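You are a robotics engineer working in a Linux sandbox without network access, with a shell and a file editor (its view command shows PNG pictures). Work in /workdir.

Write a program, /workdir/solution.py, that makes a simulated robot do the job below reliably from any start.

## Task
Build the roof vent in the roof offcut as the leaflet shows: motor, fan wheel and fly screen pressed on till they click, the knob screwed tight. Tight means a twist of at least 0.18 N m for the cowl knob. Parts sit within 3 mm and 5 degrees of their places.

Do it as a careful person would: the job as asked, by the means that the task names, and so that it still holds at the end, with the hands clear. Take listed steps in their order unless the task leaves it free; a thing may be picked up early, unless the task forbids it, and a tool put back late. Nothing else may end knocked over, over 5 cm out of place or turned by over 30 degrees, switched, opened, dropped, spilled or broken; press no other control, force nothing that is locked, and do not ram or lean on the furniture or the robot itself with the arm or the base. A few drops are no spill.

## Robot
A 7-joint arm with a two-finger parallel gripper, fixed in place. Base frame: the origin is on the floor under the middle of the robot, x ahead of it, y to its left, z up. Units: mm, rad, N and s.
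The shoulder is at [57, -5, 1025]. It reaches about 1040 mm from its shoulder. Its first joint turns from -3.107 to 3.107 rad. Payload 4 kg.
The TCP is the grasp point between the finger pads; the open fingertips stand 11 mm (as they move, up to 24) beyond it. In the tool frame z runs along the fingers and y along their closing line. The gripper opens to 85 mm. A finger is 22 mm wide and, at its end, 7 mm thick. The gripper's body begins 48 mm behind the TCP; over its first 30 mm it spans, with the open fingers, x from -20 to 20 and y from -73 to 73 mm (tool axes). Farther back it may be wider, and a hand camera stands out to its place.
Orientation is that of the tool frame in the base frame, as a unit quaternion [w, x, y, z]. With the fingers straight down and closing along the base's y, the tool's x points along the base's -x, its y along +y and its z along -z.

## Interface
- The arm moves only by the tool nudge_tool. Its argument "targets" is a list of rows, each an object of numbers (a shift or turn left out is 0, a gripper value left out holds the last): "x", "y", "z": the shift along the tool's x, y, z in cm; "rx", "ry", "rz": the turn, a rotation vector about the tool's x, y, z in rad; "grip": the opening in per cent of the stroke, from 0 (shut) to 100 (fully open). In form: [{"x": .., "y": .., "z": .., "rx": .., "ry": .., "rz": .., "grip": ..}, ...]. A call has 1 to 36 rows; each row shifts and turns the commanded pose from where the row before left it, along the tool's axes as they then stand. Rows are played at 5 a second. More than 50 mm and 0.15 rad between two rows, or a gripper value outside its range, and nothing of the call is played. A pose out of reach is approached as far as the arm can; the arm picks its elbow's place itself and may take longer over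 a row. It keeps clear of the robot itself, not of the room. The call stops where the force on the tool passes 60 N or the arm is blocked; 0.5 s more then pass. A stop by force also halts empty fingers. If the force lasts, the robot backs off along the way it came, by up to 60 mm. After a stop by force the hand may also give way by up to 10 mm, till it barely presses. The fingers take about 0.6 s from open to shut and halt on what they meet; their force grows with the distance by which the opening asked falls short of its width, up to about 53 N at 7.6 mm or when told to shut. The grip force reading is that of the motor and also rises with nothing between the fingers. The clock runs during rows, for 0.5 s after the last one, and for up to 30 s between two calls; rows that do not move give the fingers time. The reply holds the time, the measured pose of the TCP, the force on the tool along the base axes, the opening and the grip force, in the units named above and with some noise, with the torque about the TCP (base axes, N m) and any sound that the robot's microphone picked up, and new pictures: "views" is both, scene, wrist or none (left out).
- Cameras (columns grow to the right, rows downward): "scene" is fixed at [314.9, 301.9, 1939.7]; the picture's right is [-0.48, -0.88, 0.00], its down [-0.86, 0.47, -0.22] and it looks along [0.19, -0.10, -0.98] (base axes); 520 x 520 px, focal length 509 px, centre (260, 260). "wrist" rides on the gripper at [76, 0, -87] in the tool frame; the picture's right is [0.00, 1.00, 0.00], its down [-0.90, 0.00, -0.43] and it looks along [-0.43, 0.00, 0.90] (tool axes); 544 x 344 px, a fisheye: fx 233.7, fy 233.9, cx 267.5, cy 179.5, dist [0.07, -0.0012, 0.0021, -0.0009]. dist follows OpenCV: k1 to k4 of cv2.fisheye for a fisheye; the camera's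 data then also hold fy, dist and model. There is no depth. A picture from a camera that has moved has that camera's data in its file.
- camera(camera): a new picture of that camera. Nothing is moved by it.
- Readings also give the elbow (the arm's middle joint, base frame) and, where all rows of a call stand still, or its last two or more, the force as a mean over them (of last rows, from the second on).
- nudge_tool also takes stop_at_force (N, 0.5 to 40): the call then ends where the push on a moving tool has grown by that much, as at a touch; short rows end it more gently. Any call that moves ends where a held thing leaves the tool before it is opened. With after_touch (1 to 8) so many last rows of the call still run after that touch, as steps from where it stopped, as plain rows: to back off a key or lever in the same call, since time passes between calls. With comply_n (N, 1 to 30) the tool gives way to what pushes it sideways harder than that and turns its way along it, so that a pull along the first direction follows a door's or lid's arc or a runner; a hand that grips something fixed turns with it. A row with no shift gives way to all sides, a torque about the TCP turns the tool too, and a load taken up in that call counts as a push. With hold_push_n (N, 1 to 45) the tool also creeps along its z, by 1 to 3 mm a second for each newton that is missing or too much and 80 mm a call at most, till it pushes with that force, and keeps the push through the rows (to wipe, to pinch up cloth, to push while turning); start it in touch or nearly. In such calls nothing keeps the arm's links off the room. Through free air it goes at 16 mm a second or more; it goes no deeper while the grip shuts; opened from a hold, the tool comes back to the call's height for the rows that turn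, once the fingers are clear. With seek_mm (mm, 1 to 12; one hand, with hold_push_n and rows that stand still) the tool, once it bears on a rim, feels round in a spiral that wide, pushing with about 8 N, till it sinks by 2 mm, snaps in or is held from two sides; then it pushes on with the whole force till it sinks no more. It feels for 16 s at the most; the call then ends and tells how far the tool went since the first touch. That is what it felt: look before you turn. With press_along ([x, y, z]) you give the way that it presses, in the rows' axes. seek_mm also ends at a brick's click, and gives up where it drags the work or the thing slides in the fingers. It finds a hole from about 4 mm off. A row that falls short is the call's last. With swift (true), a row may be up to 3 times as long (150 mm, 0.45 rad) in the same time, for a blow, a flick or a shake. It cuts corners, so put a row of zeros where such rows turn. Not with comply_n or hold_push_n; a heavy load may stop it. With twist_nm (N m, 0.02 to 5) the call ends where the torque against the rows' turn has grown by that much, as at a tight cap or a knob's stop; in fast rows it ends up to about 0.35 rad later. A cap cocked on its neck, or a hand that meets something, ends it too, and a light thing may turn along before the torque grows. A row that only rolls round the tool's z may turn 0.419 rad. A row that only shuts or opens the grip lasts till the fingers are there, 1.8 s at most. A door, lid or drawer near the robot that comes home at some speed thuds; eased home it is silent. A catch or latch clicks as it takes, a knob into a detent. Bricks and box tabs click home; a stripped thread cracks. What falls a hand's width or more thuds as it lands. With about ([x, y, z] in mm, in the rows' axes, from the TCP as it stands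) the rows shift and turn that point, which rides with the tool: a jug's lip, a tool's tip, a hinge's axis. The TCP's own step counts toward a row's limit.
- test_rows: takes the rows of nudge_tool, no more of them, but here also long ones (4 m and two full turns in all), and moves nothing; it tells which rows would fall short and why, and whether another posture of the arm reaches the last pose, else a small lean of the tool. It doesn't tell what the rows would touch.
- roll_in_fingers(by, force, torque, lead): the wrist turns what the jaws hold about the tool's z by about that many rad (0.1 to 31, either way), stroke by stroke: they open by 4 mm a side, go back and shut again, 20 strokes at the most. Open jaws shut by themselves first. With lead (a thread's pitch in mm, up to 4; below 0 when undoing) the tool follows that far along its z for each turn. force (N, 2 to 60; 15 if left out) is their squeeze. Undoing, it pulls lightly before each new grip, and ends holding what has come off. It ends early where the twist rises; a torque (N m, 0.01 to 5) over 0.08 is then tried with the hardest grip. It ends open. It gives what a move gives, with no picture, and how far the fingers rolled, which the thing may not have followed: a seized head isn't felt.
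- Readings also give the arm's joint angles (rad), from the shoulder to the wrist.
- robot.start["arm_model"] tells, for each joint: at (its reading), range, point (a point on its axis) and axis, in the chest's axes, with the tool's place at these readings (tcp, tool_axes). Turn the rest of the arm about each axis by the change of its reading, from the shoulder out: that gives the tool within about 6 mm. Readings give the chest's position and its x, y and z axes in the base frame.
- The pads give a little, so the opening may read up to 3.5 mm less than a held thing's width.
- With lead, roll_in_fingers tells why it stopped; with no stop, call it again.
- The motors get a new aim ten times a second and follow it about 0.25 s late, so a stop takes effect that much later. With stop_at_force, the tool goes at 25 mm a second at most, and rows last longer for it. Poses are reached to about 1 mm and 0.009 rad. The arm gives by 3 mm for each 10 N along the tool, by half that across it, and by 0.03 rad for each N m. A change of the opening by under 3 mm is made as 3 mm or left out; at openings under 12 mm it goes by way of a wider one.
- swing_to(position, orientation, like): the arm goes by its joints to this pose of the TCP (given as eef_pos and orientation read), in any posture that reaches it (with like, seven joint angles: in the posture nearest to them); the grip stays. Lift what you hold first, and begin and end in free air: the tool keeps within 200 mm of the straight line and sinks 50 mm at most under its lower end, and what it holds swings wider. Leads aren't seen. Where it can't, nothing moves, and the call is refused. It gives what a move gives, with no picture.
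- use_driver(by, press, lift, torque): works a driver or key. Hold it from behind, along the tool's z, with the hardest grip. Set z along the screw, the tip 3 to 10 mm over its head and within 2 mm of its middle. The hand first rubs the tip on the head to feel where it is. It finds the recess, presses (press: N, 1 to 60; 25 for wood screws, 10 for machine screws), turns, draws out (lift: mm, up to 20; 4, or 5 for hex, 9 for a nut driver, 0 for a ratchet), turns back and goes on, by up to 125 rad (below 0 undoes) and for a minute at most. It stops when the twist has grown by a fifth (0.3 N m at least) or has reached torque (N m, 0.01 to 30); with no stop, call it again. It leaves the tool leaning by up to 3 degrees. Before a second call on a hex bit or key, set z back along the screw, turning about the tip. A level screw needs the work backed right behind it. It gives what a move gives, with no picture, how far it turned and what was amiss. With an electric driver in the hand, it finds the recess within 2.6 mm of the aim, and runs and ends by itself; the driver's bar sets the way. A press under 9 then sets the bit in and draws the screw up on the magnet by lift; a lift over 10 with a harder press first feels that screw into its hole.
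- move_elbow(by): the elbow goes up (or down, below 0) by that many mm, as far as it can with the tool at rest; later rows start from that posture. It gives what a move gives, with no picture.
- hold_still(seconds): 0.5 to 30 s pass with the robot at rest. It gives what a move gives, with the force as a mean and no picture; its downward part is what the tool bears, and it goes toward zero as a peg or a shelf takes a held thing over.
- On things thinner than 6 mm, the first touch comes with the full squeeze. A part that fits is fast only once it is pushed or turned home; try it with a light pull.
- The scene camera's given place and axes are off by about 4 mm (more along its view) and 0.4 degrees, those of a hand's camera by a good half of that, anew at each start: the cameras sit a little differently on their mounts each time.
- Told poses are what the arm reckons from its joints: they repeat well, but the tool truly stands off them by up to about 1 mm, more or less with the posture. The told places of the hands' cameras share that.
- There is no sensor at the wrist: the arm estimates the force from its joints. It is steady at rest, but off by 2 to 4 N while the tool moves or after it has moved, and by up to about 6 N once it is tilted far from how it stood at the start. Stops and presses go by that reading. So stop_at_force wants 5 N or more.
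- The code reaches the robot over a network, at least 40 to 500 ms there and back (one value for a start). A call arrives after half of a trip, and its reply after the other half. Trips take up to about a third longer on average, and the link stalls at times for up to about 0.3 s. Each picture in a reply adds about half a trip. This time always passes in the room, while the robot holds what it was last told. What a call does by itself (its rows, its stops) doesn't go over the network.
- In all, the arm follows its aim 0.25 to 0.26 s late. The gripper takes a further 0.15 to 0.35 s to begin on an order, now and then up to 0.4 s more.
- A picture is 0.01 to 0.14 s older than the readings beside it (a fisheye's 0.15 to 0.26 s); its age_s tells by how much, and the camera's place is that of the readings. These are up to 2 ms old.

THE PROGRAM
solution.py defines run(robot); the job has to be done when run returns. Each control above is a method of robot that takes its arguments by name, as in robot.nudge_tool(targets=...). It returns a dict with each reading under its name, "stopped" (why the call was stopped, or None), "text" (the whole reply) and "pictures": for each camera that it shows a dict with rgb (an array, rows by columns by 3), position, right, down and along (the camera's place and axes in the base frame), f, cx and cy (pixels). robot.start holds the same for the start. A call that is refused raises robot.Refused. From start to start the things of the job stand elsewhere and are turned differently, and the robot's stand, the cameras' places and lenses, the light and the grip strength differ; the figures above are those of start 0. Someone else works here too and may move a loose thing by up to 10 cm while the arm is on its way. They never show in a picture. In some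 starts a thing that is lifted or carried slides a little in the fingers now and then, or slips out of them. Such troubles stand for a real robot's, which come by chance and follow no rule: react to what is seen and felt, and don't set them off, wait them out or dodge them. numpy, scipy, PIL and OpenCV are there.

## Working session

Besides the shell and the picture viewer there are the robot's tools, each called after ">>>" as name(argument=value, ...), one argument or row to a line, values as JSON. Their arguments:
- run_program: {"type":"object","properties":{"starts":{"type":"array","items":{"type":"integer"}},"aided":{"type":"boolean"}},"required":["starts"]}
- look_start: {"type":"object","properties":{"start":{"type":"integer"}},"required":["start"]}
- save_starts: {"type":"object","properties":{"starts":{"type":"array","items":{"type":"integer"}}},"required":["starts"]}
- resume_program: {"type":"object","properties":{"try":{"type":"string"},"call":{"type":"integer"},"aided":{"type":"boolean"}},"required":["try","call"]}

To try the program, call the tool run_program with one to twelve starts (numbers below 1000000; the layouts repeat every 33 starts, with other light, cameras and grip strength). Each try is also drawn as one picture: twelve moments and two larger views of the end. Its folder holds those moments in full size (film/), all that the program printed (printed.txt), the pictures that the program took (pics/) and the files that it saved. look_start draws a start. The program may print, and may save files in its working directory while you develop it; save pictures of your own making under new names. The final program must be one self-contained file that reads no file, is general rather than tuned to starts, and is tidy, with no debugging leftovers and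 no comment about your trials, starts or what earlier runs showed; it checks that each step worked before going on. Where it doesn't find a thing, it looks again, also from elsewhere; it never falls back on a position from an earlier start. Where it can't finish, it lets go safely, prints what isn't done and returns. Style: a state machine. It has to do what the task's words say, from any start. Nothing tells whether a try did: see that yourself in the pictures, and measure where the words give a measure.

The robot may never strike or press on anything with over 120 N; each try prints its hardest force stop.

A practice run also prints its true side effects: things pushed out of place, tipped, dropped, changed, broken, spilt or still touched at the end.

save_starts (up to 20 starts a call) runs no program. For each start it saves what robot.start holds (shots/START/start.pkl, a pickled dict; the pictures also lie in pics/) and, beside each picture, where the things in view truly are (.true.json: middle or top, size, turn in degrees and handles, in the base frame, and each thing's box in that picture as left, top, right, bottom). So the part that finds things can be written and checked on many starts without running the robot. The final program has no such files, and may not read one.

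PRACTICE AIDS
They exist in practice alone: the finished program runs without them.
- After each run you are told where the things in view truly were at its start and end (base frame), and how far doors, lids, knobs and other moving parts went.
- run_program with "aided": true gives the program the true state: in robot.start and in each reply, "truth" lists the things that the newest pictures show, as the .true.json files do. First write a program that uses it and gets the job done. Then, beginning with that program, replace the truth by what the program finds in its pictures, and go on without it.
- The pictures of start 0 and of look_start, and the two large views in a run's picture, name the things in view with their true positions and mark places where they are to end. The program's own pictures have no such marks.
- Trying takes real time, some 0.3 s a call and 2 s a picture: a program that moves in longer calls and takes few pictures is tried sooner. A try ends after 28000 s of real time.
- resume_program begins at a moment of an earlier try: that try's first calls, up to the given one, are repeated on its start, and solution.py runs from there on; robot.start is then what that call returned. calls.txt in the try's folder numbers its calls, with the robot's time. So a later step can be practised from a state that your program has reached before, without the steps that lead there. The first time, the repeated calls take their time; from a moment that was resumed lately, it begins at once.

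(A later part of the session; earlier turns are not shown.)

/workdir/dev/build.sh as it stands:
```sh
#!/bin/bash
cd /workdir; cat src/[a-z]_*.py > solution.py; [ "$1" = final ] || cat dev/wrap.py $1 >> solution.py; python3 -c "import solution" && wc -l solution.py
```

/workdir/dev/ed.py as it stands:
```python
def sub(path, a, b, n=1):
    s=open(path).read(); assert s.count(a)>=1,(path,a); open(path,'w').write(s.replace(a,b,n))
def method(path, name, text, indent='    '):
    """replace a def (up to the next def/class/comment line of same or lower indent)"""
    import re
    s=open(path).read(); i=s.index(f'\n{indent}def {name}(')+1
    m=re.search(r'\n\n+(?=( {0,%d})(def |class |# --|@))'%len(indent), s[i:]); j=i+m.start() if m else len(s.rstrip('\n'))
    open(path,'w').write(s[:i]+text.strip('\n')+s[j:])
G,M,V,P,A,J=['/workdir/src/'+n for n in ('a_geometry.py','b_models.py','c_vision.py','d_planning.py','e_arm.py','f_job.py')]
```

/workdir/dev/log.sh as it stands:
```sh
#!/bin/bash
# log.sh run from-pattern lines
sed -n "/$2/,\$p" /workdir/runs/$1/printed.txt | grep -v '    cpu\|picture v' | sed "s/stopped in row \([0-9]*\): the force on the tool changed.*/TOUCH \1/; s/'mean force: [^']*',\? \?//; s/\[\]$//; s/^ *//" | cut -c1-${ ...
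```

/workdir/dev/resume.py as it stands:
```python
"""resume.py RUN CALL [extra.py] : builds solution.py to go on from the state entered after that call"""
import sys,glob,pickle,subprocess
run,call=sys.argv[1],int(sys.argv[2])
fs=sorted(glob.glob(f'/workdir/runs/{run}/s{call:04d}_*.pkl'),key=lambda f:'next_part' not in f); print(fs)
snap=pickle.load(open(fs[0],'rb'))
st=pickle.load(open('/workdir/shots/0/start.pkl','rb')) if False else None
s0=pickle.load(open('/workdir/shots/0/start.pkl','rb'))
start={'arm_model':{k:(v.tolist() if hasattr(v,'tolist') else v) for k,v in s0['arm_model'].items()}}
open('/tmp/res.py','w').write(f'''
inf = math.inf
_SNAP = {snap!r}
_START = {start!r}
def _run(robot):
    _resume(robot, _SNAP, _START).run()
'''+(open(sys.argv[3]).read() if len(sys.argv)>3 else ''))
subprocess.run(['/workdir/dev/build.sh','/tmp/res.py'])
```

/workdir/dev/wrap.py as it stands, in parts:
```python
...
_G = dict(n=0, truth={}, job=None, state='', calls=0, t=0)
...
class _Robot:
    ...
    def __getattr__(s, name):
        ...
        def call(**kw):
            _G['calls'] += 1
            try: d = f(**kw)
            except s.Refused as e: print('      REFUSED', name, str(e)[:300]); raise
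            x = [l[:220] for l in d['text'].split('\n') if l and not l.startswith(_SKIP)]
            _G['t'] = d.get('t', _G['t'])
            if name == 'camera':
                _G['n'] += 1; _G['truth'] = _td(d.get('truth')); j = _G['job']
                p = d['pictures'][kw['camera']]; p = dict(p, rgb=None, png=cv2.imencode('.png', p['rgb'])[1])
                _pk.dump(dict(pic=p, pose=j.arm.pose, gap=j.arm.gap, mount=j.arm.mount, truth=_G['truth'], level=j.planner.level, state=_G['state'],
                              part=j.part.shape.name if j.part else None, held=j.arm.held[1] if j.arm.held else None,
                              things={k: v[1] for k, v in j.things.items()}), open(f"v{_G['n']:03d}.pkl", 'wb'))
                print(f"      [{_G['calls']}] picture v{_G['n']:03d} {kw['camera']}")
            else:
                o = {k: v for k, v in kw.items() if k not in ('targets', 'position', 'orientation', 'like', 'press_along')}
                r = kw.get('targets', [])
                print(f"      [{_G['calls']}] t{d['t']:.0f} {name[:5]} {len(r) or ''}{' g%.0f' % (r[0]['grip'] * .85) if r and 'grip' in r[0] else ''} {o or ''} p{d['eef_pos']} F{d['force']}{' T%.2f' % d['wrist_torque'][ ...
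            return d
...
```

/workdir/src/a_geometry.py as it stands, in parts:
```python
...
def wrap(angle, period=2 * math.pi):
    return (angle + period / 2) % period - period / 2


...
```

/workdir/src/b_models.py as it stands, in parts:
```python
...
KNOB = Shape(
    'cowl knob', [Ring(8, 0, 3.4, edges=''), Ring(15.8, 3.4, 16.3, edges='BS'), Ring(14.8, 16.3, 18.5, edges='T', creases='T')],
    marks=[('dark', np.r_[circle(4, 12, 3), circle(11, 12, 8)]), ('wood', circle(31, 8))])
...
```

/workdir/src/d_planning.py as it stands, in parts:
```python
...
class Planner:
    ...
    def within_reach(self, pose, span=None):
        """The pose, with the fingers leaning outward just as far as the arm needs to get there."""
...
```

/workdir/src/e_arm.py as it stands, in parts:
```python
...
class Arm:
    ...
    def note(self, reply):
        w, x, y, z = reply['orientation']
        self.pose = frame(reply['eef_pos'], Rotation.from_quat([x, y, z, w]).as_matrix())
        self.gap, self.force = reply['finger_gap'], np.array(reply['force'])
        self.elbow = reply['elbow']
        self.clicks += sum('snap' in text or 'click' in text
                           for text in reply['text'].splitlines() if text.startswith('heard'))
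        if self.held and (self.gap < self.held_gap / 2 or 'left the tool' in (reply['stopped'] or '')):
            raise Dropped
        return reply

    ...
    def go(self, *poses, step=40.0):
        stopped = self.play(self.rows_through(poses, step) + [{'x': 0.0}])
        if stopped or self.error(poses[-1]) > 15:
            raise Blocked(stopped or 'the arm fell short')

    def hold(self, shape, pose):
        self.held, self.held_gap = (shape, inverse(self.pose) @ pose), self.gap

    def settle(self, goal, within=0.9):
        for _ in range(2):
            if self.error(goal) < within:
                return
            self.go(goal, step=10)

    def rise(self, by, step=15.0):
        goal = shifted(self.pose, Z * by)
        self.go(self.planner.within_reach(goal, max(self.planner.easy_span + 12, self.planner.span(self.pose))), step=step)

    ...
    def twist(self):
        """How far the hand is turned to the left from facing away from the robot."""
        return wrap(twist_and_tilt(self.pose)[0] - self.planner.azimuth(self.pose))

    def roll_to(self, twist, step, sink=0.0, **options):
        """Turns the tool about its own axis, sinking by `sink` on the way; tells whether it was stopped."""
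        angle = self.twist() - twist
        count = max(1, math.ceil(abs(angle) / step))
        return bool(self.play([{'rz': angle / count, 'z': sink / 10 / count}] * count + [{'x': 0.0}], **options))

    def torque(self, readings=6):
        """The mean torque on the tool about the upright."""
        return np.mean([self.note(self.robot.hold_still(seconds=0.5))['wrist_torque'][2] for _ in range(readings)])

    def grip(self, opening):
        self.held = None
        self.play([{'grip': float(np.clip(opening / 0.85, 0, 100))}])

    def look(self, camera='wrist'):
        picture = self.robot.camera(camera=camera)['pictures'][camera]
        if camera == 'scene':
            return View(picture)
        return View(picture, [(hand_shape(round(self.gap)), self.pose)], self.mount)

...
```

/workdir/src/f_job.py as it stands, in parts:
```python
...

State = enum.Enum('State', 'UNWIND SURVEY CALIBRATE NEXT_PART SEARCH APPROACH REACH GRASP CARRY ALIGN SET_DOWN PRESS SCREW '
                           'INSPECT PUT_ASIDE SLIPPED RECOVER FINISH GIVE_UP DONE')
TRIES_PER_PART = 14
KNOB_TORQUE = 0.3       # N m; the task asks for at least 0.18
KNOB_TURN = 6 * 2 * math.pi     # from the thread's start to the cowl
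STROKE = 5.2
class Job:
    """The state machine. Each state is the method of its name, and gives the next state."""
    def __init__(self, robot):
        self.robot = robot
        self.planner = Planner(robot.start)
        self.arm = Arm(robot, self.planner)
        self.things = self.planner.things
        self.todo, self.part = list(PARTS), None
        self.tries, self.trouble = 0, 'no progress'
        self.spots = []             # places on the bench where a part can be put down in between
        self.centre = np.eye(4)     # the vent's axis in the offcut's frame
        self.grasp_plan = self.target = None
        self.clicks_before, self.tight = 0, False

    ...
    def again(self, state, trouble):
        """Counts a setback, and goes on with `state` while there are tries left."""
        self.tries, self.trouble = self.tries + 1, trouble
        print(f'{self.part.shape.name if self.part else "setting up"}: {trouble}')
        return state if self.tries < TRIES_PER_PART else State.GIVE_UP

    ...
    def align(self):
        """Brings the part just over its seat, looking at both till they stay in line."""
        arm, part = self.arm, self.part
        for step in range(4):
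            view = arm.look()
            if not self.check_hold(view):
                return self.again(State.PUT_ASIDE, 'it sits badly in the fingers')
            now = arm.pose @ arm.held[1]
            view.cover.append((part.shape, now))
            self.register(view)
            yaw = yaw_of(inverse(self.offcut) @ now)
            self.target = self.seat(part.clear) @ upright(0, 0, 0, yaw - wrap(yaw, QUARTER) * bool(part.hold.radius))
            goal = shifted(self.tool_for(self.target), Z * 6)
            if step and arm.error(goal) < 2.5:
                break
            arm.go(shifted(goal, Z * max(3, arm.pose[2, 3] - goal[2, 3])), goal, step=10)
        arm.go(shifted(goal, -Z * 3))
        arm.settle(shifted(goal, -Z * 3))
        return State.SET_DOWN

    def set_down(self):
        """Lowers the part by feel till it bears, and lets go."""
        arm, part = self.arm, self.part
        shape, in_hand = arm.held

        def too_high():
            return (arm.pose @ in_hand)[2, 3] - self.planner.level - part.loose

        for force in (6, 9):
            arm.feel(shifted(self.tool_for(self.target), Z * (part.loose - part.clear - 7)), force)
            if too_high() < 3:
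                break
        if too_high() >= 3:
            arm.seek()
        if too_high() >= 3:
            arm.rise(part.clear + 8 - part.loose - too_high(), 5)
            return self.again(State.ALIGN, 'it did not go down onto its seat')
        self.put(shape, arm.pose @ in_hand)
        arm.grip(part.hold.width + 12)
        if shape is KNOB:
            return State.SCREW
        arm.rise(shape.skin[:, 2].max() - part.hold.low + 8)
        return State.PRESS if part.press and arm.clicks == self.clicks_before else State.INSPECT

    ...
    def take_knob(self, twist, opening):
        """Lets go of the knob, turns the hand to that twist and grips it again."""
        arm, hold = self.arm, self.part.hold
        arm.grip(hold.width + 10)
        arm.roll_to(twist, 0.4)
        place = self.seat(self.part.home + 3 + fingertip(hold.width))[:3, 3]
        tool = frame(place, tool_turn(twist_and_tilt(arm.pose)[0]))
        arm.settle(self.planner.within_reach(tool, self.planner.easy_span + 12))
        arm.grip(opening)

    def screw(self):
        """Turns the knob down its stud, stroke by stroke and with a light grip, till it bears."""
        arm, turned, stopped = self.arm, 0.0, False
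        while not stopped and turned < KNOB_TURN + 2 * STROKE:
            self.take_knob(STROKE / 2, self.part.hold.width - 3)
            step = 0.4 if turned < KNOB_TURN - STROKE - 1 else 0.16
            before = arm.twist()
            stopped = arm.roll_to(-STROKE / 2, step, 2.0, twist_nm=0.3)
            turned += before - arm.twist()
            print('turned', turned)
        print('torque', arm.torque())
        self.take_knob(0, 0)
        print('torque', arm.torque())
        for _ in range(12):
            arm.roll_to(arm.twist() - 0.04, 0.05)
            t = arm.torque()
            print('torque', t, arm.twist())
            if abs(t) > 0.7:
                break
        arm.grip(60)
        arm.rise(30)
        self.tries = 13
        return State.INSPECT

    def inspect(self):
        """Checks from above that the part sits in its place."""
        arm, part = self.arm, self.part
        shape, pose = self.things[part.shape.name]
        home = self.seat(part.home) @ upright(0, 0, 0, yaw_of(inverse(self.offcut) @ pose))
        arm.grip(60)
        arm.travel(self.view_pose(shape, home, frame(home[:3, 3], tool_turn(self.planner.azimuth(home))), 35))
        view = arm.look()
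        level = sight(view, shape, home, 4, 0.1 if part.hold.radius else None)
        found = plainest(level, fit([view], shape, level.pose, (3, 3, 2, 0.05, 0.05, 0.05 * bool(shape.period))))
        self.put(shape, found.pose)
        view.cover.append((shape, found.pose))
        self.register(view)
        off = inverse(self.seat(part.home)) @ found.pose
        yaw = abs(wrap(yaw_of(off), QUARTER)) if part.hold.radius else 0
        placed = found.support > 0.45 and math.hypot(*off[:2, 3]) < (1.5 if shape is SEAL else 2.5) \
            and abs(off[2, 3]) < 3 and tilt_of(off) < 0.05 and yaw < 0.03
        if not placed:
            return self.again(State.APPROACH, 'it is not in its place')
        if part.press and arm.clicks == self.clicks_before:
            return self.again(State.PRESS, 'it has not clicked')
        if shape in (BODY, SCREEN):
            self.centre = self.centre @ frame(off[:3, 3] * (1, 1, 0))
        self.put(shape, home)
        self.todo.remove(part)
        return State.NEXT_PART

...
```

```bash
cd /workdir; dev/log.sh 019_start3 '== screw' 300 170 | grep -v hold_
```

```text
== screw cowl knob t0 call 284
[285] t517 nudge 1 g42  p[714.2, 150.3, 1020.6] F[0.4, -1.4, 0.8] T0.03 gap 41.1 q[0.3, 0.8, 0.2, 0.7, -0.2, 1.5, 0.1]  
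[286] t520 nudge 8  p[714.3, 150.1, 1019.8] F[0.3, -0.5, -0.2] T0.01 gap 41.1 q[-0.0, 0.9, -0.9, 0.7, 0.7, 1.6, 2.3]  
[287] t522 nudge 2  p[715.2, 152.4, 1013.5] F[-0.3, -0.1, 1.0] T0.07 gap 41.1 q[0.1, 1.1, -0.8, 0.3, 0.7, 1.8, 2.5]  
[288] t523 nudge 2  p[715.5, 150.8, 1013.9] F[0.0, 0.6, 0.2] T-0.03 gap 41.1 q[0.1, 1.1, -0.8, 0.3, 0.7, 1.8, 2.5]  
[289] t526 nudge 1 g29  p[715.5, 150.8, 1013.7] F[-0.2, 0.8, 0.2] T-0.05 gap 31.2 q[0.1, 1.1, -0.8, 0.3, 0.7, 1.8, 2.5]  
[290] t534 nudge 14 {'twist_nm': 0.3} p[715.5, 150.8, 1011.6] F[1.6, 2.2, 3.1] T-0.05 gap 31.2 q[0.3, 1.0, 0.5, 0.4, -0.4, 1.8, -2.5]  
turned 5.196904566187564
[291] t536 nudge 1 g42  p[715.8, 150.6, 1010.3] F[0.9, 1.2, 0.7] T-0.03 gap 42.5 q[0.3, 1.0, 0.5, 0.4, -0.4, 1.8, -2.5]  
[292] t542 nudge 14  p[715.6, 150.9, 1010.8] F[0.0, -0.4, 0.7] T-0.10 gap 42.5 q[0.2, 1.0, -0.4, 0.4, 0.3, 1.8, 2.5]  
[293] t543 nudge 2  p[715.9, 151.7, 1012.6] F[0.1, -0.6, 0.7] T-0.16 gap 42.5 q[0.2, 1.0, -0.4, 0.3, 0.3, 1.8, 2.5]  
[294] t545 nudge 1 g29  p[715.8, 150.8, 1012.8] F[-1.9, -1.9, 1.0] T-0.12 gap 31.2 q[0.2, 1.0, -0.4, 0.3, 0.4, 1.8, 2.5]  
[295] t555 nudge 14 {'twist_nm': 0.3} p[715.7, 151.0, 1011.2] F[0.0, -4.1, 3.9] T0.06 gap 31.2 q[0.3, 1.0, 0.4, 0.4, -0.4, 1.8, -2.5]  
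turned 10.406878758489874
[296] t556 nudge 1 g42  p[716.3, 151.5, 1009.9] F[1.1, -0.9, 1.1] T0.05 gap 42.5 q[0.3, 1.0, 0.4, 0.4, -0.4, 1.8, -2.5]  
[297] t562 nudge 15  p[716.2, 151.0, 1010.5] F[-0.1, 0.0, 1.2] T0.00 gap 42.5 q[0.2, 1.0, -0.4, 0.3, 0.4, 1.8, 2.5]  
[298] t564 nudge 2  p[716.2, 152.0, 1012.4] F[-0.7, 1.1, 0.5] T0.06 gap 42.5 q[0.2, 1.0, -0.4, 0.3, 0.4, 1.8, 2.5]  
[299] t565 nudge 2  p[715.8, 151.9, 1013.6] F[0.3, 1.3, 1.0] T0.02 gap 42.5 q[0.2, 1.0, -0.4, 0.3, 0.4, 1.8, 2.5]  
[300] t567 nudge 1 g29  p[715.3, 150.9, 1014.1] F[-2.6, 0.2, 3.6] T0.05 gap 31.7 q[0.2, 1.0, -0.4, 0.3, 0.4, 1.8, 2.5]  
[301] t573 nudge 15 {'twist_nm': 0.3} p[715.2, 150.9, 1012.4] F[0.4, -2.3, 0.6] T0.03 gap 31.7 q[0.3, 1.0, 0.6, 0.4, -0.5, 1.8, -2.5]  
turned 15.620827526711524
[302] t575 nudge 1 g42  p[715.1, 151.8, 1011.6] F[0.8, 1.5, 0.0] T-0.18 gap 42.5 q[0.3, 1.0, 0.6, 0.4, -0.5, 1.8, -2.5]  
[303] t581 nudge 15  p[715.5, 151.5, 1011.8] F[1.2, 1.3, 0.1] T-0.04 gap 42.5 q[0.1, 1.0, -0.5, 0.3, 0.5, 1.8, 2.5]  
[304] t582 nudge 2  p[715.7, 151.7, 1012.9] F[0.8, 1.1, 0.4] T-0.09 gap 42.5 q[0.2, 1.0, -0.5, 0.3, 0.5, 1.8, 2.5]  
[305] t584 nudge 1 g29  p[715.8, 150.8, 1012.7] F[-1.5, -1.0, 0.8] T-0.05 gap 31.7 q[0.2, 1.0, -0.5, 0.3, 0.5, 1.8, 2.5]  
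[306] t591 nudge 14 {'twist_nm': 0.3} p[715.4, 150.8, 1011.5] F[-0.8, -3.3, 2.3] T-0.10 gap 31.2 q[0.3, 1.0, 0.4, 0.4, -0.3, 1.8, -2.5]  
turned 20.819720241287826
[307] t593 nudge 1 g42  p[715.9, 151.8, 1010.5] F[0.7, 0.1, -0.6] T0.08 gap 42.5 q[0.3, 1.0, 0.4, 0.4, -0.3, 1.8, -2.5]  
[308] t599 nudge 15  p[716.3, 151.2, 1011.5] F[0.5, 1.2, -0.1] T-0.08 gap 42.5 q[0.2, 1.0, -0.4, 0.3, 0.4, 1.8, 2.5]  
[309] t601 nudge 2  p[715.3, 151.9, 1012.1] F[0.5, 0.9, 0.0] T-0.13 gap 42.5 q[0.2, 1.0, -0.4, 0.3, 0.4, 1.8, 2.5]  
[310] t602 nudge 2  p[716.6, 151.4, 1012.4] F[0.3, 2.0, -0.6] T-0.09 gap 42.5 q[0.2, 1.0, -0.4, 0.3, 0.4, 1.8, 2.5]  
[311] t604 nudge 1 g29  p[715.7, 150.7, 1012.8] F[-0.7, -0.8, 0.1] T-0.08 gap 31.2 q[0.2, 1.0, -0.4, 0.3, 0.4, 1.8, 2.5]  
[312] t612 nudge 15 {'twist_nm': 0.3} p[715.5, 151.3, 1011.9] F[0.2, -0.5, 4.0] T-0.01 gap 31.2 q[0.3, 1.0, 0.4, 0.4, -0.3, 1.8, -2.5]  
turned 26.032210750612208
[313] t614 nudge 1 g42  p[715.5, 151.3, 1011.7] F[0.1, 0.9, 1.5] T0.02 gap 42.5 q[0.3, 1.0, 0.4, 0.4, -0.3, 1.8, -2.5]  
[314] t620 nudge 15  p[715.8, 151.5, 1011.7] F[0.3, -0.5, 0.7] T-0.14 gap 42.5 q[0.2, 1.0, -0.4, 0.4, 0.3, 1.8, 2.5]  
[315] t621 nudge 2  p[715.7, 151.6, 1012.4] F[0.7, -0.1, 0.7] T-0.14 gap 42.5 q[0.2, 1.0, -0.4, 0.3, 0.3, 1.8, 2.5]  
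[316] t623 nudge 1 g29  p[715.7, 150.8, 1012.3] F[-1.8, -1.6, 0.0] T-0.08 gap 31.7 q[0.2, 1.0, -0.4, 0.3, 0.3, 1.8, 2.5]  
[317] t633 nudge 14 {'twist_nm': 0.3} p[715.4, 151.0, 1010.9] F[-2.0, -1.4, 1.3] T-0.05 gap 31.7 q[0.3, 1.0, 0.5, 0.4, -0.4, 1.8, -2.5]  
turned 31.23135991317358
[318] t634 nudge 1 g42  p[716.1, 151.9, 1010.0] F[-0.2, 1.0, -0.3] T-0.04 gap 42.5 q[0.3, 1.0, 0.5, 0.4, -0.4, 1.8, -2.5]  
[319] t641 nudge 15  p[716.5, 151.6, 1010.0] F[0.4, -0.4, 0.6] T0.01 gap 42.5 q[0.2, 1.0, -0.5, 0.3, 0.4, 1.8, 2.5]  
[320] t642 nudge 2  p[716.1, 151.8, 1013.1] F[-0.1, 0.4, 0.9] T-0.13 gap 42.5 q[0.2, 1.0, -0.5, 0.3, 0.4, 1.8, 2.5]  
[321] t644 nudge 1 g29  p[715.2, 150.7, 1013.6] F[-1.9, -0.1, 0.5] T0.01 gap 31.7 q[0.2, 1.0, -0.5, 0.3, 0.4, 1.8, 2.5]  
[322] t650 nudge 15 {'twist_nm': 0.3} p[715.3, 150.7, 1012.2] F[-1.9, -3.1, 0.3] T-0.02 gap 31.2 q[0.3, 1.0, 0.5, 0.4, -0.4, 1.8, -2.5]  
turned 36.43892872088996
[323] t652 nudge 1 g42  p[715.3, 152.1, 1011.4] F[-0.8, 1.1, 0.0] T0.05 gap 42.5 q[0.3, 1.0, 0.5, 0.4, -0.4, 1.8, -2.5]  
[324] t658 nudge 15  p[715.2, 151.6, 1012.0] F[0.2, 0.9, -0.1] T-0.17 gap 42.5 q[0.1, 1.0, -0.6, 0.4, 0.5, 1.8, 2.5]  
[325] t660 nudge 2  p[716.0, 151.1, 1012.4] F[-0.3, 0.8, 0.2] T-0.03 gap 42.5 q[0.1, 1.0, -0.6, 0.3, 0.5, 1.8, 2.5]  
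[326] t661 nudge 2  p[715.6, 152.1, 1013.3] F[-0.2, 0.5, 0.7] T-0.04 gap 42.5 q[0.2, 1.0, -0.5, 0.3, 0.5, 1.8, 2.5]  
[327] t663 nudge 1 g29  p[715.7, 150.8, 1013.6] F[-1.4, -0.9, 1.0] T0.04 gap 31.2 q[0.2, 1.1, -0.5, 0.3, 0.5, 1.8, 2.5]  
[328] t666 nudge 34 {'twist_nm': 0.3} p[714.9, 150.3, 1012.6] F[2.5, 1.3, 0.6] T-0.02 gap 31.7 q[0.2, 1.0, -0.4, 0.3, 0.4, 1.8, 1.2] stopped in row 10: the torque grew by
turned 37.79795790704346
torque 0.07166666666666666
[335] t676 nudge 1 g42  p[714.9, 149.8, 1013.2] F[0.6, 1.8, 0.4] T0.00 gap 42.5 q[0.2, 1.0, -0.4, 0.3, 0.4, 1.8, 1.2]  
[336] t678 nudge 5  p[715.2, 150.2, 1012.9] F[-0.4, 0.1, 0.4] T0.01 gap 42.5 q[0.3, 1.0, 0.3, 0.3, -0.2, 1.8, 0.0]  
[337] t680 nudge 2  p[715.5, 151.0, 1012.7] F[-0.5, -0.1, 0.9] T0.05 gap 42.5 q[0.3, 1.0, 0.3, 0.4, -0.2, 1.8, 0.0]  
[338] t681 nudge 2  p[715.7, 151.7, 1013.4] F[-0.3, 0.1, 0.3] T0.05 gap 42.5 q[0.3, 1.0, 0.3, 0.4, -0.2, 1.7, 0.0]  
[339] t683 nudge 1 g0  p[715.9, 150.8, 1013.6] F[0.3, -1.8, 0.8] T-0.04 gap 31.9 q[0.3, 1.0, 0.3, 0.4, -0.2, 1.7, 0.0]  
torque -0.06833333333333333
[346] t693 nudge 2  p[715.8, 151.6, 1013.9] F[-1.7, -3.0, 0.5] T0.24 gap 31.9 q[0.3, 1.0, 0.3, 0.4, -0.2, 1.8, 0.0]  
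torque 0.08833333333333333 -0.03669943394847719
[353] t703 nudge 2  p[715.8, 151.2, 1013.7] F[-2.3, -2.8, 1.0] T0.34 gap 31.9 q[0.3, 1.0, 0.3, 0.3, -0.2, 1.8, -0.0]  
torque 0.18000000000000002 -0.08031981329793547
[360] t713 nudge 2  p[715.7, 151.1, 1013.7] F[-0.7, -2.6, -0.2] T0.39 gap 31.9 q[0.3, 1.0, 0.3, 0.4, -0.2, 1.8, -0.1]  
torque 0.17666666666666667 -0.12251750060794375
[367] t723 nudge 2  p[715.6, 150.8, 1013.6] F[0.6, -3.0, 0.2] T0.42 gap 31.9 q[0.3, 1.0, 0.3, 0.4, -0.2, 1.7, -0.1]  
torque 0.21499999999999997 -0.15633406557680019
[374] t733 nudge 2  p[715.5, 150.4, 1013.4] F[-0.1, -2.2, -0.3] T0.34 gap 31.9 q[0.3, 1.0, 0.3, 0.4, -0.2, 1.7, -0.1]  
torque 0.08166666666666667 -0.19968585855890542
[381] t743 nudge 2  p[715.7, 150.4, 1013.4] F[-2.2, -3.2, -0.4] T0.56 gap 31.9 q[0.3, 1.0, 0.3, 0.4, -0.2, 1.8, -0.2]  
torque 0.295 -0.2415842797016987
[388] t753 nudge 2  p[715.7, 150.3, 1013.4] F[-0.9, -2.5, 0.4] T0.45 gap 31.9 q[0.3, 1.0, 0.3, 0.4, -0.2, 1.8, -0.2]  
torque 0.15 -0.28351474594644355
[395] t763 nudge 2  p[715.8, 150.2, 1013.4] F[-1.0, -2.4, 0.4] T0.53 gap 31.9 q[0.3, 1.0, 0.3, 0.3, -0.2, 1.8, -0.3]  
torque 0.22499999999999998 -0.31732197779528715
[402] t773 nudge 2  p[715.9, 150.2, 1013.5] F[-0.7, -3.1, -0.1] T0.57 gap 31.9 q[0.3, 1.0, 0.3, 0.4, -0.2, 1.8, -0.3]  
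torque 0.27166666666666667 -0.35915102454571546
[409] t783 nudge 2  p[716.3, 150.2, 1013.7] F[0.6, -3.3, 1.4] T0.27 gap 31.9 q[0.3, 1.0, 0.3, 0.3, -0.2, 1.8, -0.3]  
torque -0.028333333333333332 -0.3974256577826818
[416] t793 nudge 2  p[716.3, 149.9, 1013.5] F[-0.4, -3.2, 1.3] T0.37 gap 31.9 q[0.3, 1.0, 0.3, 0.4, -0.2, 1.8, -0.4]  
torque 0.10833333333333332 -0.43916052994226096
[423] t803 nudge 2  p[716.1, 150.0, 1013.6] F[-0.3, -3.6, 2.2] T0.26 gap 31.9 q[0.3, 1.0, 0.3, 0.4, -0.3, 1.8, -0.4]  
torque 0.03 -0.4776965730917202
[430] t814 nudge 1 g60  p[716.3, 150.1, 1013.5] F[0.3, 1.2, 1.1] T-0.14 gap 60.5 q[0.3, 1.0, 0.3, 0.4, -0.3, 1.8, -0.4]  
[431] t816 nudge 3  p[715.2, 152.0, 1044.0] F[0.4, 0.2, -1.1] T-0.12 gap 60.5 q[0.3, 0.9, 0.3, 0.4, -0.3, 1.7, -0.4]  
== inspect cowl knob t816 call 431
[432] t817 nudge 1 g60  p[715.3, 151.7, 1043.5] F[0.2, 0.5, -0.8] gap 60.5 q[0.3, 0.9, 0.3, 0.4, -0.3, 1.7, -0.4]  
[433] t820 nudge 8  p[716.3, 151.4, 1064.4] F[-0.5, 0.6, 1.9] gap 60.5 q[0.3, 0.9, 0.2, 0.4, -0.2, 1.7, 0.1]  
fit cowl knob sup 0.90/61 c[714.4 150.9 996.3] yaw 45.1 tilt 0.0 | true [715.0, 150.0, 997.0] yaw 141.0 tilt 0 err [-0.6  0.9 -0.7]
fit cowl knob sup 0.90/62 c[714.6 151.  997. ] yaw 45.1 tilt 0.7 | true [715.0, 150.0, 997.0] yaw 141.0 tilt 0 err [-0.4  1.  -0. ]
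fit roof offcut sup 0.97/39 c[715.  151.2 870.1] yaw -0.2 tilt 0.0 | true [715.0, 150.0, 870.0] yaw -90.0 tilt 0 err [-0.   1.2  0.1]
== next_part cowl knob t820 call 434
== finish cowl knob t820 call 434
[435] t822 nudge 1 g85  p[716.3, 151.3, 1064.4] F[-0.6, 0.7, 1.8] gap 85.1 q[0.3, 0.9, 0.2, 0.4, -0.2, 1.7, 0.1]  
[436] t825 nudge 10  p[595.8, 124.6, 1159.9] F[-1.3, 1.0, 0.3] gap 85.1 q[0.4, 0.2, 0.2, 1.4, -0.1, 1.1, 0.1]  
The vent is built.
END t 825.4 calls 436 pictures 1
```

```bash
cd /workdir; sed -n '/\[328\]/,/\[430\]/p' runs/019_start3/printed.txt | grep -o "nudge\|T-\?[0-9.]* \|heard.*" | tr '\n' ' ' | sed 's/nudge/\nnudge/g'; echo; grep -c heard runs/019_start3/printed.txt; grep -n "roll" runs/01[0-4]*/printed.txt | cut -c1-420 | head -12; sed -n 25,60p runs/010_start0/printed.txt | cut -c1-200
```

```text
nudge T-0.02  T0.02  T0.06  T0.08  T0.09  T0.09  T0.09  
nudge T0.00  
nudge T0.01  
nudge T0.05  
nudge T0.05  
nudge T-0.04  T-0.09  T-0.09  T-0.07  T-0.06  T-0.05  T-0.05  
nudge T0.24  T0.17  T0.13  T0.08  T0.06  T0.05  T0.04  
nudge T0.34  T0.23  T0.20  T0.18  T0.16  T0.16  T0.15  
nudge T0.39  T0.27  T0.21  T0.16  T0.15  T0.14  T0.13  
nudge T0.42  T0.32  T0.24  T0.21  T0.19  T0.17  T0.16  
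nudge T0.34  T0.19  T0.11  T0.07  T0.05  T0.04  T0.03  
nudge T0.56  T0.40  T0.31  T0.28  T0.27  T0.26  T0.25  
nudge T0.45  T0.29  T0.19  T0.14  T0.11  T0.09  T0.08  
nudge T0.53  T0.36  T0.25  T0.22  T0.18  T0.18  T0.16  
nudge T0.57  T0.39  T0.30  T0.26  T0.24  T0.23  T0.21  
nudge T0.27  T0.05  T-0.01  T-0.04  T-0.06  T-0.05  T-0.06  
nudge T0.37  T0.23  T0.14  T0.09  T0.08  T0.05  T0.06  
nudge T0.26  T0.13  T0.05  T0.01  T0.01  T-0.01  T-0.01  
nudge T-0.14  
0
  ## t 165.8 ['mean force: [-0.67, -0.01, -0.36]'] gap 22.1
gripped t 165.8 p [491.9, 47.8, 885.4] F [-0.7, 0.0, -0.4] T [0.13, 0.03, -0.01] gap 22.1 gf 52.3 q [-0.124, 0.51, -0.332, 1.78, 0.206, 0.888, -0.197] stop None
   truth motor {'centre': [664.0, 199.0, 909.0], 'yaw': -179.0, 'tilt': 0, 'foot_top_z': [888.0, 930.0]}
   truth wheel {'centre': [669.0, 198.0, 944.0], 'yaw': -168.0, 'tilt': 0, 'foot_top_z': [932.0, 955.0]}
  ## t 173.4 ["stopped in row 5: the force on the tool changed by as much as was asked; the commanded pose now lies on the row's line, as far along as the tool got"] gap 22.1
touch [667.8 198.6 965.7] t 173.4 p [667.8, 198.2, 965.5] F [-0.9, -0.7, -0.9] T [0.26, 0.01, 0.12] gap 22.1 gf 52.6 q [0.206, 0.904, -0.325, 0.737, 0.25, 1.525, -0.126] stop stopped in row 5: the for
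   truth motor {'centre': [664.0, 200.0, 909.0], 'yaw': -179.0, 'tilt': 0, 'foot_top_z': [888.0, 930.0]}
   truth wheel {'centre': [668.0, 198.0, 941.0], 'yaw': -168.0, 'tilt': 0, 'foot_top_z': [930.0, 953.0]}
  ## t 185.2 ['mean force: [-0.96, -0.21, 6.85]', 'the tool went since the first touch: [-5.0, 2.4, -8.7]', 'stopped in row 5: it sank and bears again, or is held from two sides; the commanded pose is
seek t 185.2 p [663.1, 200.6, 956.8] F [-1.0, 0.7, 0.4] T [0.0, -0.1, 0.12] gap 22.1 gf 52.2 q [0.211, 0.888, -0.316, 0.796, 0.248, 1.478, -0.131] stop stopped in row 5: it sank and bears again, or is
t: 185.2
eef_pos: [663.1, 200.6, 956.8]
orientation: [0.001, 0.988, 0.152, 0.004]
force: [-1.0, 0.7, 0.4]
mean force: [-0.96, -0.21, 6.85]
wrist_torque: [0.0, -0.1, 0.12]
finger_gap: 22.1
gripper_force: 52.2
joint angles: [0.211, 0.888, -0.316, 0.796, 0.248, 1.478, -0.131]
elbow: [378.9, 62.9, 1292.0]
joints allow a turn about the tool's z of: [3.142, -3.491]
the tool went since the first touch: [-5.0, 2.4, -8.7]
chest position: [0.0, 0.1, 1024.7]
chest axes: [[1.0, 0.0, 0.0], [0.0, 1.0, 0.0], [0.0, 0.0, 1.0]]
stopped in row 5: it sank and bears again, or is held from two sides; the commanded pose is now the measured one
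   truth motor {'centre': [664.0, 200.0, 909.0], 'yaw': -172.0, 'tilt': 1, 'foot_top_z': [888.0, 931.0]}
   truth wheel {'centre': [664.0, 200.0, 933.0], 'yaw': -168.0, 'tilt': 1, 'foot_top_z': [921.0, 944.0]}
  ## t 188.4 ['mean force: [-1.6, 0.1, 12.85]'] gap 22.1
hold 15 t 188.4 p [664.0, 201.3, 956.3] F [-0.9, 0.3, 14.6] T [0.03, -0.07, 0.14] gap 22.1 gf 52.3 q [0.209, 0.881, -0.314, 0.813, 0.248, 1.456, -0.133] stop None
  ## t 191.0 ['mean force: [-3.0, -0.78, 23.08]', 'heard: snap'] gap 22.1
hold 25 t 191.0 p [665.4, 201.6, 954.8] F [-3.0, -1.3, 24.5] T [-0.06, 0.05, 0.2] gap 22.1 gf 53.0 q [0.211, 0.88, -0.312, 0.822, 0.25, 1.443, -0.136] stop None
   truth motor {'centre': [666.0, 201.0, 909.0], 'yaw': -172.0, 'tilt': 2, 'foot_top_z': [887.0, 930.0]}
   truth wheel {'centre': [666.0, 201.0, 931.0], 'yaw': -168.0, 'tilt': 2, 'foot_top_z': [918.0, 943.0]}
```

```bash
cd /workdir; cp runs/017_start3/s0284_screw.pkl runs/019_start3/s0335_screw.pkl; cat > /tmp/x.py <<'EOF'
def _scr(self):
    _G['job']=self; _G['state']='screw'
    arm=self.arm
    def truth(tag):
        arm.look(); print('TRUTH',tag,{k:(v['centre'],v['yaw']) for k,v in _G['truth'].items() if 'leaf' not in k})
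    truth('light')
    for level in (0.25,0.35,0.45,0.6,0.8,1.0,1.3):
        self.take_knob(0.6,0)
        b=arm.twist(); st=arm.roll_to(-0.6,0.04,twist_nm=level); print('level',level,'rolled',b-arm.twist(),st)
        arm.grip(44); truth(level)
    arm.rise(40)
    return State.DONE
Job.screw=_scr
EOF
python3 dev/resume.py 019_start3 335 /tmp/x.py; head -3 runs/019_start3/calls.txt; wc -l runs/019_start3/calls.txt; sed -n 333,336p runs/019_start3/calls.txt
```

```text
1527 solution.py
['/workdir/runs/019_start3/s0335_screw.pkl']
1 1.0 s nudge_tool
2 2.3 s nudge_tool
3 9.6 s swing_to
436 runs/019_start3/calls.txt
333 672.9 s hold_still
334 674.4 s hold_still
335 675.9 s nudge_tool
336 678.3 s nudge_tool
```

>>> resume_program(
  try="019_start3",
  call=335,
  aided=true,
)

```text
start 3: the program ran to its end; ended at 773 s after 50 calls; force stops 0; side effects: none; picture: runs/020_start3/film.png
truly, at the start (base frame, mm): square seal middle [548.0, 403.0, 854.0], turned -162.0 degrees; vent body middle [853.0, 505.0, 876.0], turned 125.0 degrees; vent cowl middle [739.0, -147.0, 870.0], turned -82.0 degrees; fan motor middle [690.0, 339.0, 864.0], turned -34.0 degrees; fan wheel middle [498.0, 167.0, 861.0], turned 112.0 degrees; fly screen middle [551.0, -111.0, 886.0], turned -87.0 degrees; cowl knob middle [497.0, -209.0, 859.0], turned 129.0 degrees
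truly, at the end (base frame, mm): vent body middle [715.0, 150.0, 908.0], turned 89.0 degrees; vent cowl middle [716.0, 151.0, 967.0], turned -61.0 degrees; cowl knob middle [715.0, 150.0, 996.0], turned 107.0 degrees; roof offcut middle [715.0, 150.0, 870.0], turned -90.0 degrees; vent leaflet middle [949.0, 150.0, 983.0], turned -90.0 degrees
, 870.0], -90.0)}
      [320] t732 nudge 1 g42  p[715.6, 151.0, 1013.4] F[0.3, -0.2, 1.5] T-0.12 gap 41.1 q[0.2, 1.0, -0.2, 0.3, 0.2, 1.8, 0.4]  ['mean force: [0.31, -0.28, 1.44]']
      [321] t733 nudge 2  p[715.1, 150.3, 1013.7] F[0.2, 0.2, 0.7] T-0.09 gap 41.1 q[0.2, 1.0, -0.2, 0.4, 0.2, 1.7, 0.6]  
      [322] t735 nudge 2  p[716.2, 152.2, 1012.6] F[0.5, 0.5, 1.0] T-0.03 gap 41.1 q[0.2, 1.0, -0.2, 0.3, 0.2, 1.8, 0.6]  
      [323] t736 nudge 2  p[715.4, 151.0, 1012.9] F[0.5, 0.2, 0.1] T0.04 gap 41.1 q[0.2, 1.0, -0.2, 0.3, 0.2, 1.8, 0.6]  
      [324] t738 nudge 1 g0  p[715.3, 151.5, 1013.4] F[-0.5, 0.8, 1.4] T0.04 gap 31.7 q[0.2, 1.0, -0.2, 0.3, 0.2, 1.8, 0.6]  ['mean force: [-0.09, 0.31, 0.83]']
      [325] t750 nudge 32 {'twist_nm': 1.0} p[715.8, 149.6, 1011.6] F[-0.7, -4.0, 0.7] T0.54 gap 31.7 q[0.2, 1.0, -0.1, 0.3, 0.1, 1.8, -0.6]  
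level 1.0 rolled 1.189176565601492 False
      [326] t751 nudge 1 g44  p[715.6, 151.6, 1012.2] F[0.0, 0.0, 1.6] T0.02 gap 44.0 q[0.2, 1.0, -0.1, 0.3, 0.1, 1.8, -0.6]  ['mean force: [-0.41, -1.15, 0.78]']
      [327] picture v007 wrist
TRUTH 1.0 {'vent body': ([715.0, 150.0, 908.0], 89.0), 'vent cowl': ([715.0, 151.0, 967.0], -61.0), 'cowl knob': ([715.0, 150.0, 996.0], 110.0), 'roof offcut': ([715.0, 150.0, 870.0], -90.0)}
      [328] t754 nudge 1 g42  p[715.9, 151.4, 1012.7] F[-0.1, 0.3, 1.7] T-0.05 gap 41.1 q[0.2, 1.0, -0.1, 0.3, 0.1, 1.8, -0.6]  ['mean force: [-0.11, 0.3, 1.68]']
      [329] t756 nudge 5  p[716.2, 151.5, 1013.0] F[0.5, 1.5, 1.2] T-0.13 gap 41.1 q[0.2, 1.0, -0.2, 0.3, 0.2, 1.8, 0.6]  
      [330] t758 nudge 1 g0  p[716.0, 151.5, 1013.1] F[-1.1, 1.5, 1.7] T-0.12 gap 31.9 q[0.2, 1.0, -0.2, 0.3, 0.2, 1.8, 0.6]  ['mean force: [-0.42, 1.45, 1.53]']
      [331] t769 nudge 32 {'twist_nm': 1.3} p[715.6, 150.2, 1011.8] F[-1.4, -1.6, 0.4] T0.56 gap 31.7 q[0.2, 1.0, -0.1, 0.3, 0.1, 1.8, -0.6]  
level 1.3 rolled 1.187882753770956 False
      [332] t770 nudge 1 g44  p[715.9, 151.0, 1012.9] F[-1.0, 0.9, 0.4] T-0.01 gap 44.4 q[0.2, 1.0, -0.1, 0.3, 0.1, 1.8, -0.6]  ['mean force: [-1.02, -0.06, -0.77]']
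      [333] picture v008 wrist
TRUTH 1.3 {'vent body': ([715.0, 150.0, 908.0], 89.0), 'vent cowl': ([716.0, 151.0, 967.0], -61.0), 'cowl knob': ([715.0, 150.0, 996.0], 107.0), 'roof offcut': ([715.0, 150.0, 870.0], -90.0)}
      [334] t773 nudge 4  p[715.7, 151.0, 1052.9] F[-0.8, 0.4, 1.4] T-0.08 gap 44.4 q[0.2, 1.0, -0.1, 0.3, 0.1, 1.8, -0.6]  
Not done (it has been moved): cowl knob.
END t 772.9 calls 334 pictures 8
```

```bash
cd /workdir; grep "TRUTH\|level\|twist_nm\|heard" runs/020_start3/printed.txt | cut -c1-250
```

```text
TRUTH light {'vent body': ([715.0, 151.0, 908.0], 90.0), 'vent cowl': ([716.0, 151.0, 967.0], -60.0), 'cowl knob': ([715.0, 151.0, 997.0], 163.0), 'roof offcut': ([715.0, 150.0, 870.0], -90.0)}
      [290] t684 nudge 31 {'twist_nm': 0.25} p[715.6, 151.6, 1014.4] F[-0.5, 0.6, 1.0] T-0.29 gap 31.9 q[0.2, 1.0, 0.0, 0.3, -0.0, 1.8, 0.6] stopped in row 2: the torque grew by the amount asked; the commanded pose is now the measured one ['stopped i
level 0.25 rolled 0.010515868895625946 True
TRUTH 0.25 {'vent body': ([715.0, 150.0, 908.0], 91.0), 'vent cowl': ([716.0, 151.0, 967.0], -59.0), 'cowl knob': ([715.0, 150.0, 997.0], 162.0), 'roof offcut': ([715.0, 150.0, 870.0], -90.0)}
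      [297] t694 nudge 32 {'twist_nm': 0.35} p[716.0, 151.2, 1013.0] F[-0.3, 0.0, -0.1] T-0.09 gap 31.9 q[0.2, 1.0, 0.0, 0.3, -0.0, 1.8, 0.5] stopped in row 3: the torque grew by the amount asked; the commanded pose is now the measured one ['stopped 
level 0.35 rolled 0.07962549529870033 True
TRUTH 0.35 {'vent body': ([714.0, 151.0, 908.0], 90.0), 'vent cowl': ([715.0, 152.0, 967.0], -60.0), 'cowl knob': ([714.0, 151.0, 997.0], 158.0), 'roof offcut': ([715.0, 150.0, 870.0], -90.0)}
      [303] t703 nudge 31 {'twist_nm': 0.45} p[716.0, 151.0, 1013.2] F[-1.7, 1.1, 1.2] T-0.19 gap 31.9 q[0.2, 1.0, 0.0, 0.3, -0.0, 1.8, 0.6] stopped in row 3: the torque grew by the amount asked; the commanded pose is now the measured one ['stopped i
level 0.45 rolled 0.040445477032325705 True
TRUTH 0.45 {'vent body': ([715.0, 150.0, 908.0], 91.0), 'vent cowl': ([715.0, 151.0, 967.0], -59.0), 'cowl knob': ([715.0, 150.0, 997.0], 156.0), 'roof offcut': ([715.0, 150.0, 870.0], -90.0)}
      [309] t715 nudge 31 {'twist_nm': 0.6} p[716.3, 151.1, 1013.3] F[1.5, 1.2, 0.7] T-0.04 gap 31.7 q[0.2, 1.0, 0.1, 0.3, -0.0, 1.8, 0.1] stopped in row 14: the torque grew by the amount asked; the commanded pose is now the measured one ['stopped in
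level 0.6 rolled 0.4846204070179527 True
TRUTH 0.6 {'vent body': ([715.0, 150.0, 908.0], 90.0), 'vent cowl': ([716.0, 151.0, 967.0], -60.0), 'cowl knob': ([715.0, 150.0, 996.0], 129.0), 'roof offcut': ([715.0, 150.0, 870.0], -90.0)}
      [317] t728 nudge 32 {'twist_nm': 0.8} p[715.6, 150.9, 1013.5] F[1.1, -0.3, 1.6] T-0.12 gap 31.7 q[0.2, 1.0, -0.2, 0.3, 0.2, 1.8, 0.4] stopped in row 5: the torque grew by the amount asked; the commanded pose is now the measured one ['stopped in
level 0.8 rolled 0.13714002940174286 True
TRUTH 0.8 {'vent body': ([715.0, 151.0, 908.0], 90.0), 'vent cowl': ([715.0, 152.0, 967.0], -60.0), 'cowl knob': ([715.0, 151.0, 996.0], 122.0), 'roof offcut': ([715.0, 150.0, 870.0], -90.0)}
      [325] t750 nudge 32 {'twist_nm': 1.0} p[715.8, 149.6, 1011.6] F[-0.7, -4.0, 0.7] T0.54 gap 31.7 q[0.2, 1.0, -0.1, 0.3, 0.1, 1.8, -0.6]  
level 1.0 rolled 1.189176565601492 False
TRUTH 1.0 {'vent body': ([715.0, 150.0, 908.0], 89.0), 'vent cowl': ([715.0, 151.0, 967.0], -61.0), 'cowl knob': ([715.0, 150.0, 996.0], 110.0), 'roof offcut': ([715.0, 150.0, 870.0], -90.0)}
      [331] t769 nudge 32 {'twist_nm': 1.3} p[715.6, 150.2, 1011.8] F[-1.4, -1.6, 0.4] T0.56 gap 31.7 q[0.2, 1.0, -0.1, 0.3, 0.1, 1.8, -0.6]  
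level 1.3 rolled 1.187882753770956 False
TRUTH 1.3 {'vent body': ([715.0, 150.0, 908.0], 89.0), 'vent cowl': ([716.0, 151.0, 967.0], -61.0), 'cowl knob': ([715.0, 150.0, 996.0], 107.0), 'roof offcut': ([715.0, 150.0, 870.0], -90.0)}
```

```bash
cd /workdir; cat > /tmp/e.py <<'EOF'
exec(open('/workdir/dev/ed.py').read())
s=open(A).read(); i=s.index("    def torque(self"); j=s.index("    def grip(self"); open(A,'w').write(s[:i]+s[j:])
sub(A,"""        self.elbow = reply['elbow']
""","""        self.elbow, self.torque = reply['elbow'], reply['wrist_torque'][2]
""")
sub(A,"""sink / 10 / count}] * count + [{'x': 0.0}], **options))""","""sink / 10 / count}] * count, **options))""")
sub(J,"KNOB_TORQUE = 0.3       # N m; the task asks for at least 0.18","KNOB_TORQUE = 0.32              # N m; the task asks for at least 0.18, and the reading is coarse")
sub(J,"""        arm.grip(hold.width + 10)
        arm.roll_to(twist, 0.4)
""","""        arm.roll_to(twist, 0.4)
""")
sub(J,'''"""Lets go of the knob, turns the hand to that twist and grips it again."""''','''"""Turns the open hand to that twist and grips the knob on its stud."""''')
sub(J,"""        arm.settle(self.planner.within_reach(tool, self.planner.easy_span + 12))
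""","""        arm.settle(self.planner.within_reach(tool, self.planner.easy_span + 12), 1.3)
""")
method(J,'screw','''
    def screw(self):
        """Turns the knob down its stud, stroke by stroke and with a light grip, till it bears."""
        arm, width = self.arm, self.part.hold.width
        self.take_knob(STROKE / 2, width - 3)
        before = arm.twist()
        stopped = arm.roll_to(-STROKE / 2, 0.4 if self.turned < KNOB_TURN - STROKE else 0.2, 2.0, twist_nm=0.3)
        self.turned += max(before - arm.twist(), 0.5)
        arm.grip(width + 10)
        return State.TIGHTEN if stopped or self.turned > KNOB_TURN else State.SCREW

    def tighten(self):
        """Turns the knob on a little at a time with the full grip; the twist is read as the fingers let go."""
        arm = self.arm
        for attempt in range(7):
            self.take_knob(arm.twist() if attempt else 1.0, 0)
            arm.roll_to(arm.twist() - 0.25, 0.05)
            loaded = arm.torque
            arm.grip(self.part.hold.width + 10)
            self.tight = loaded - arm.torque > KNOB_TORQUE
            if self.tight or (loaded - arm.torque < 0.1 and attempt):
                break
        if not self.tight and self.turned < KNOB_TURN + 2 * STROKE:
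            return State.SCREW
        arm.rise(30)
        return State.INSPECT
''')
sub(J,"""        if shape is KNOB:
            return State.SCREW""","""        if shape is KNOB:
            self.turned = 0.0
            return State.SCREW""")
sub(J,"self.clicks_before, self.tight = 0, False","self.clicks_before, self.turned, self.tight = 0, 0.0, False")
sub(J,"PRESS SCREW '","PRESS SCREW '")
sub(J,"'INSPECT PUT_ASIDE","'TIGHTEN INSPECT PUT_ASIDE")
sub(J,"""        if not placed:
            return self.again(State.APPROACH, 'it is not in its place')""","""        if shape is KNOB and math.hypot(*off[:2, 3]) < 6 and found.support > 0.45 and not (placed and self.tight):
            self.turned = 0.0
            return self.again(State.SCREW, 'it is not tight')
        if not placed:
            return self.again(State.APPROACH, 'it is not in its place')""")
sub(J,"""                return self.again(State.PUT_ASIDE, 'it sits badly in the fingers')
            now""","""                return self.again(State.PUT_ASIDE, 'it sits badly in the fingers')
            now""")
sub(J,"""            return self.again(State.ALIGN, 'it did not go down onto its seat')""","""            return self.again(State.ALIGN if self.tries % 3 < 2 else State.PUT_ASIDE, 'it did not go down onto its seat')""")
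sub('/workdir/dev/wrap.py',"('screw', 'unscrew')","('screw', 'tighten')")
EOF
python3 /tmp/e.py; dev/build.sh
```

```text
1509 solution.py
```

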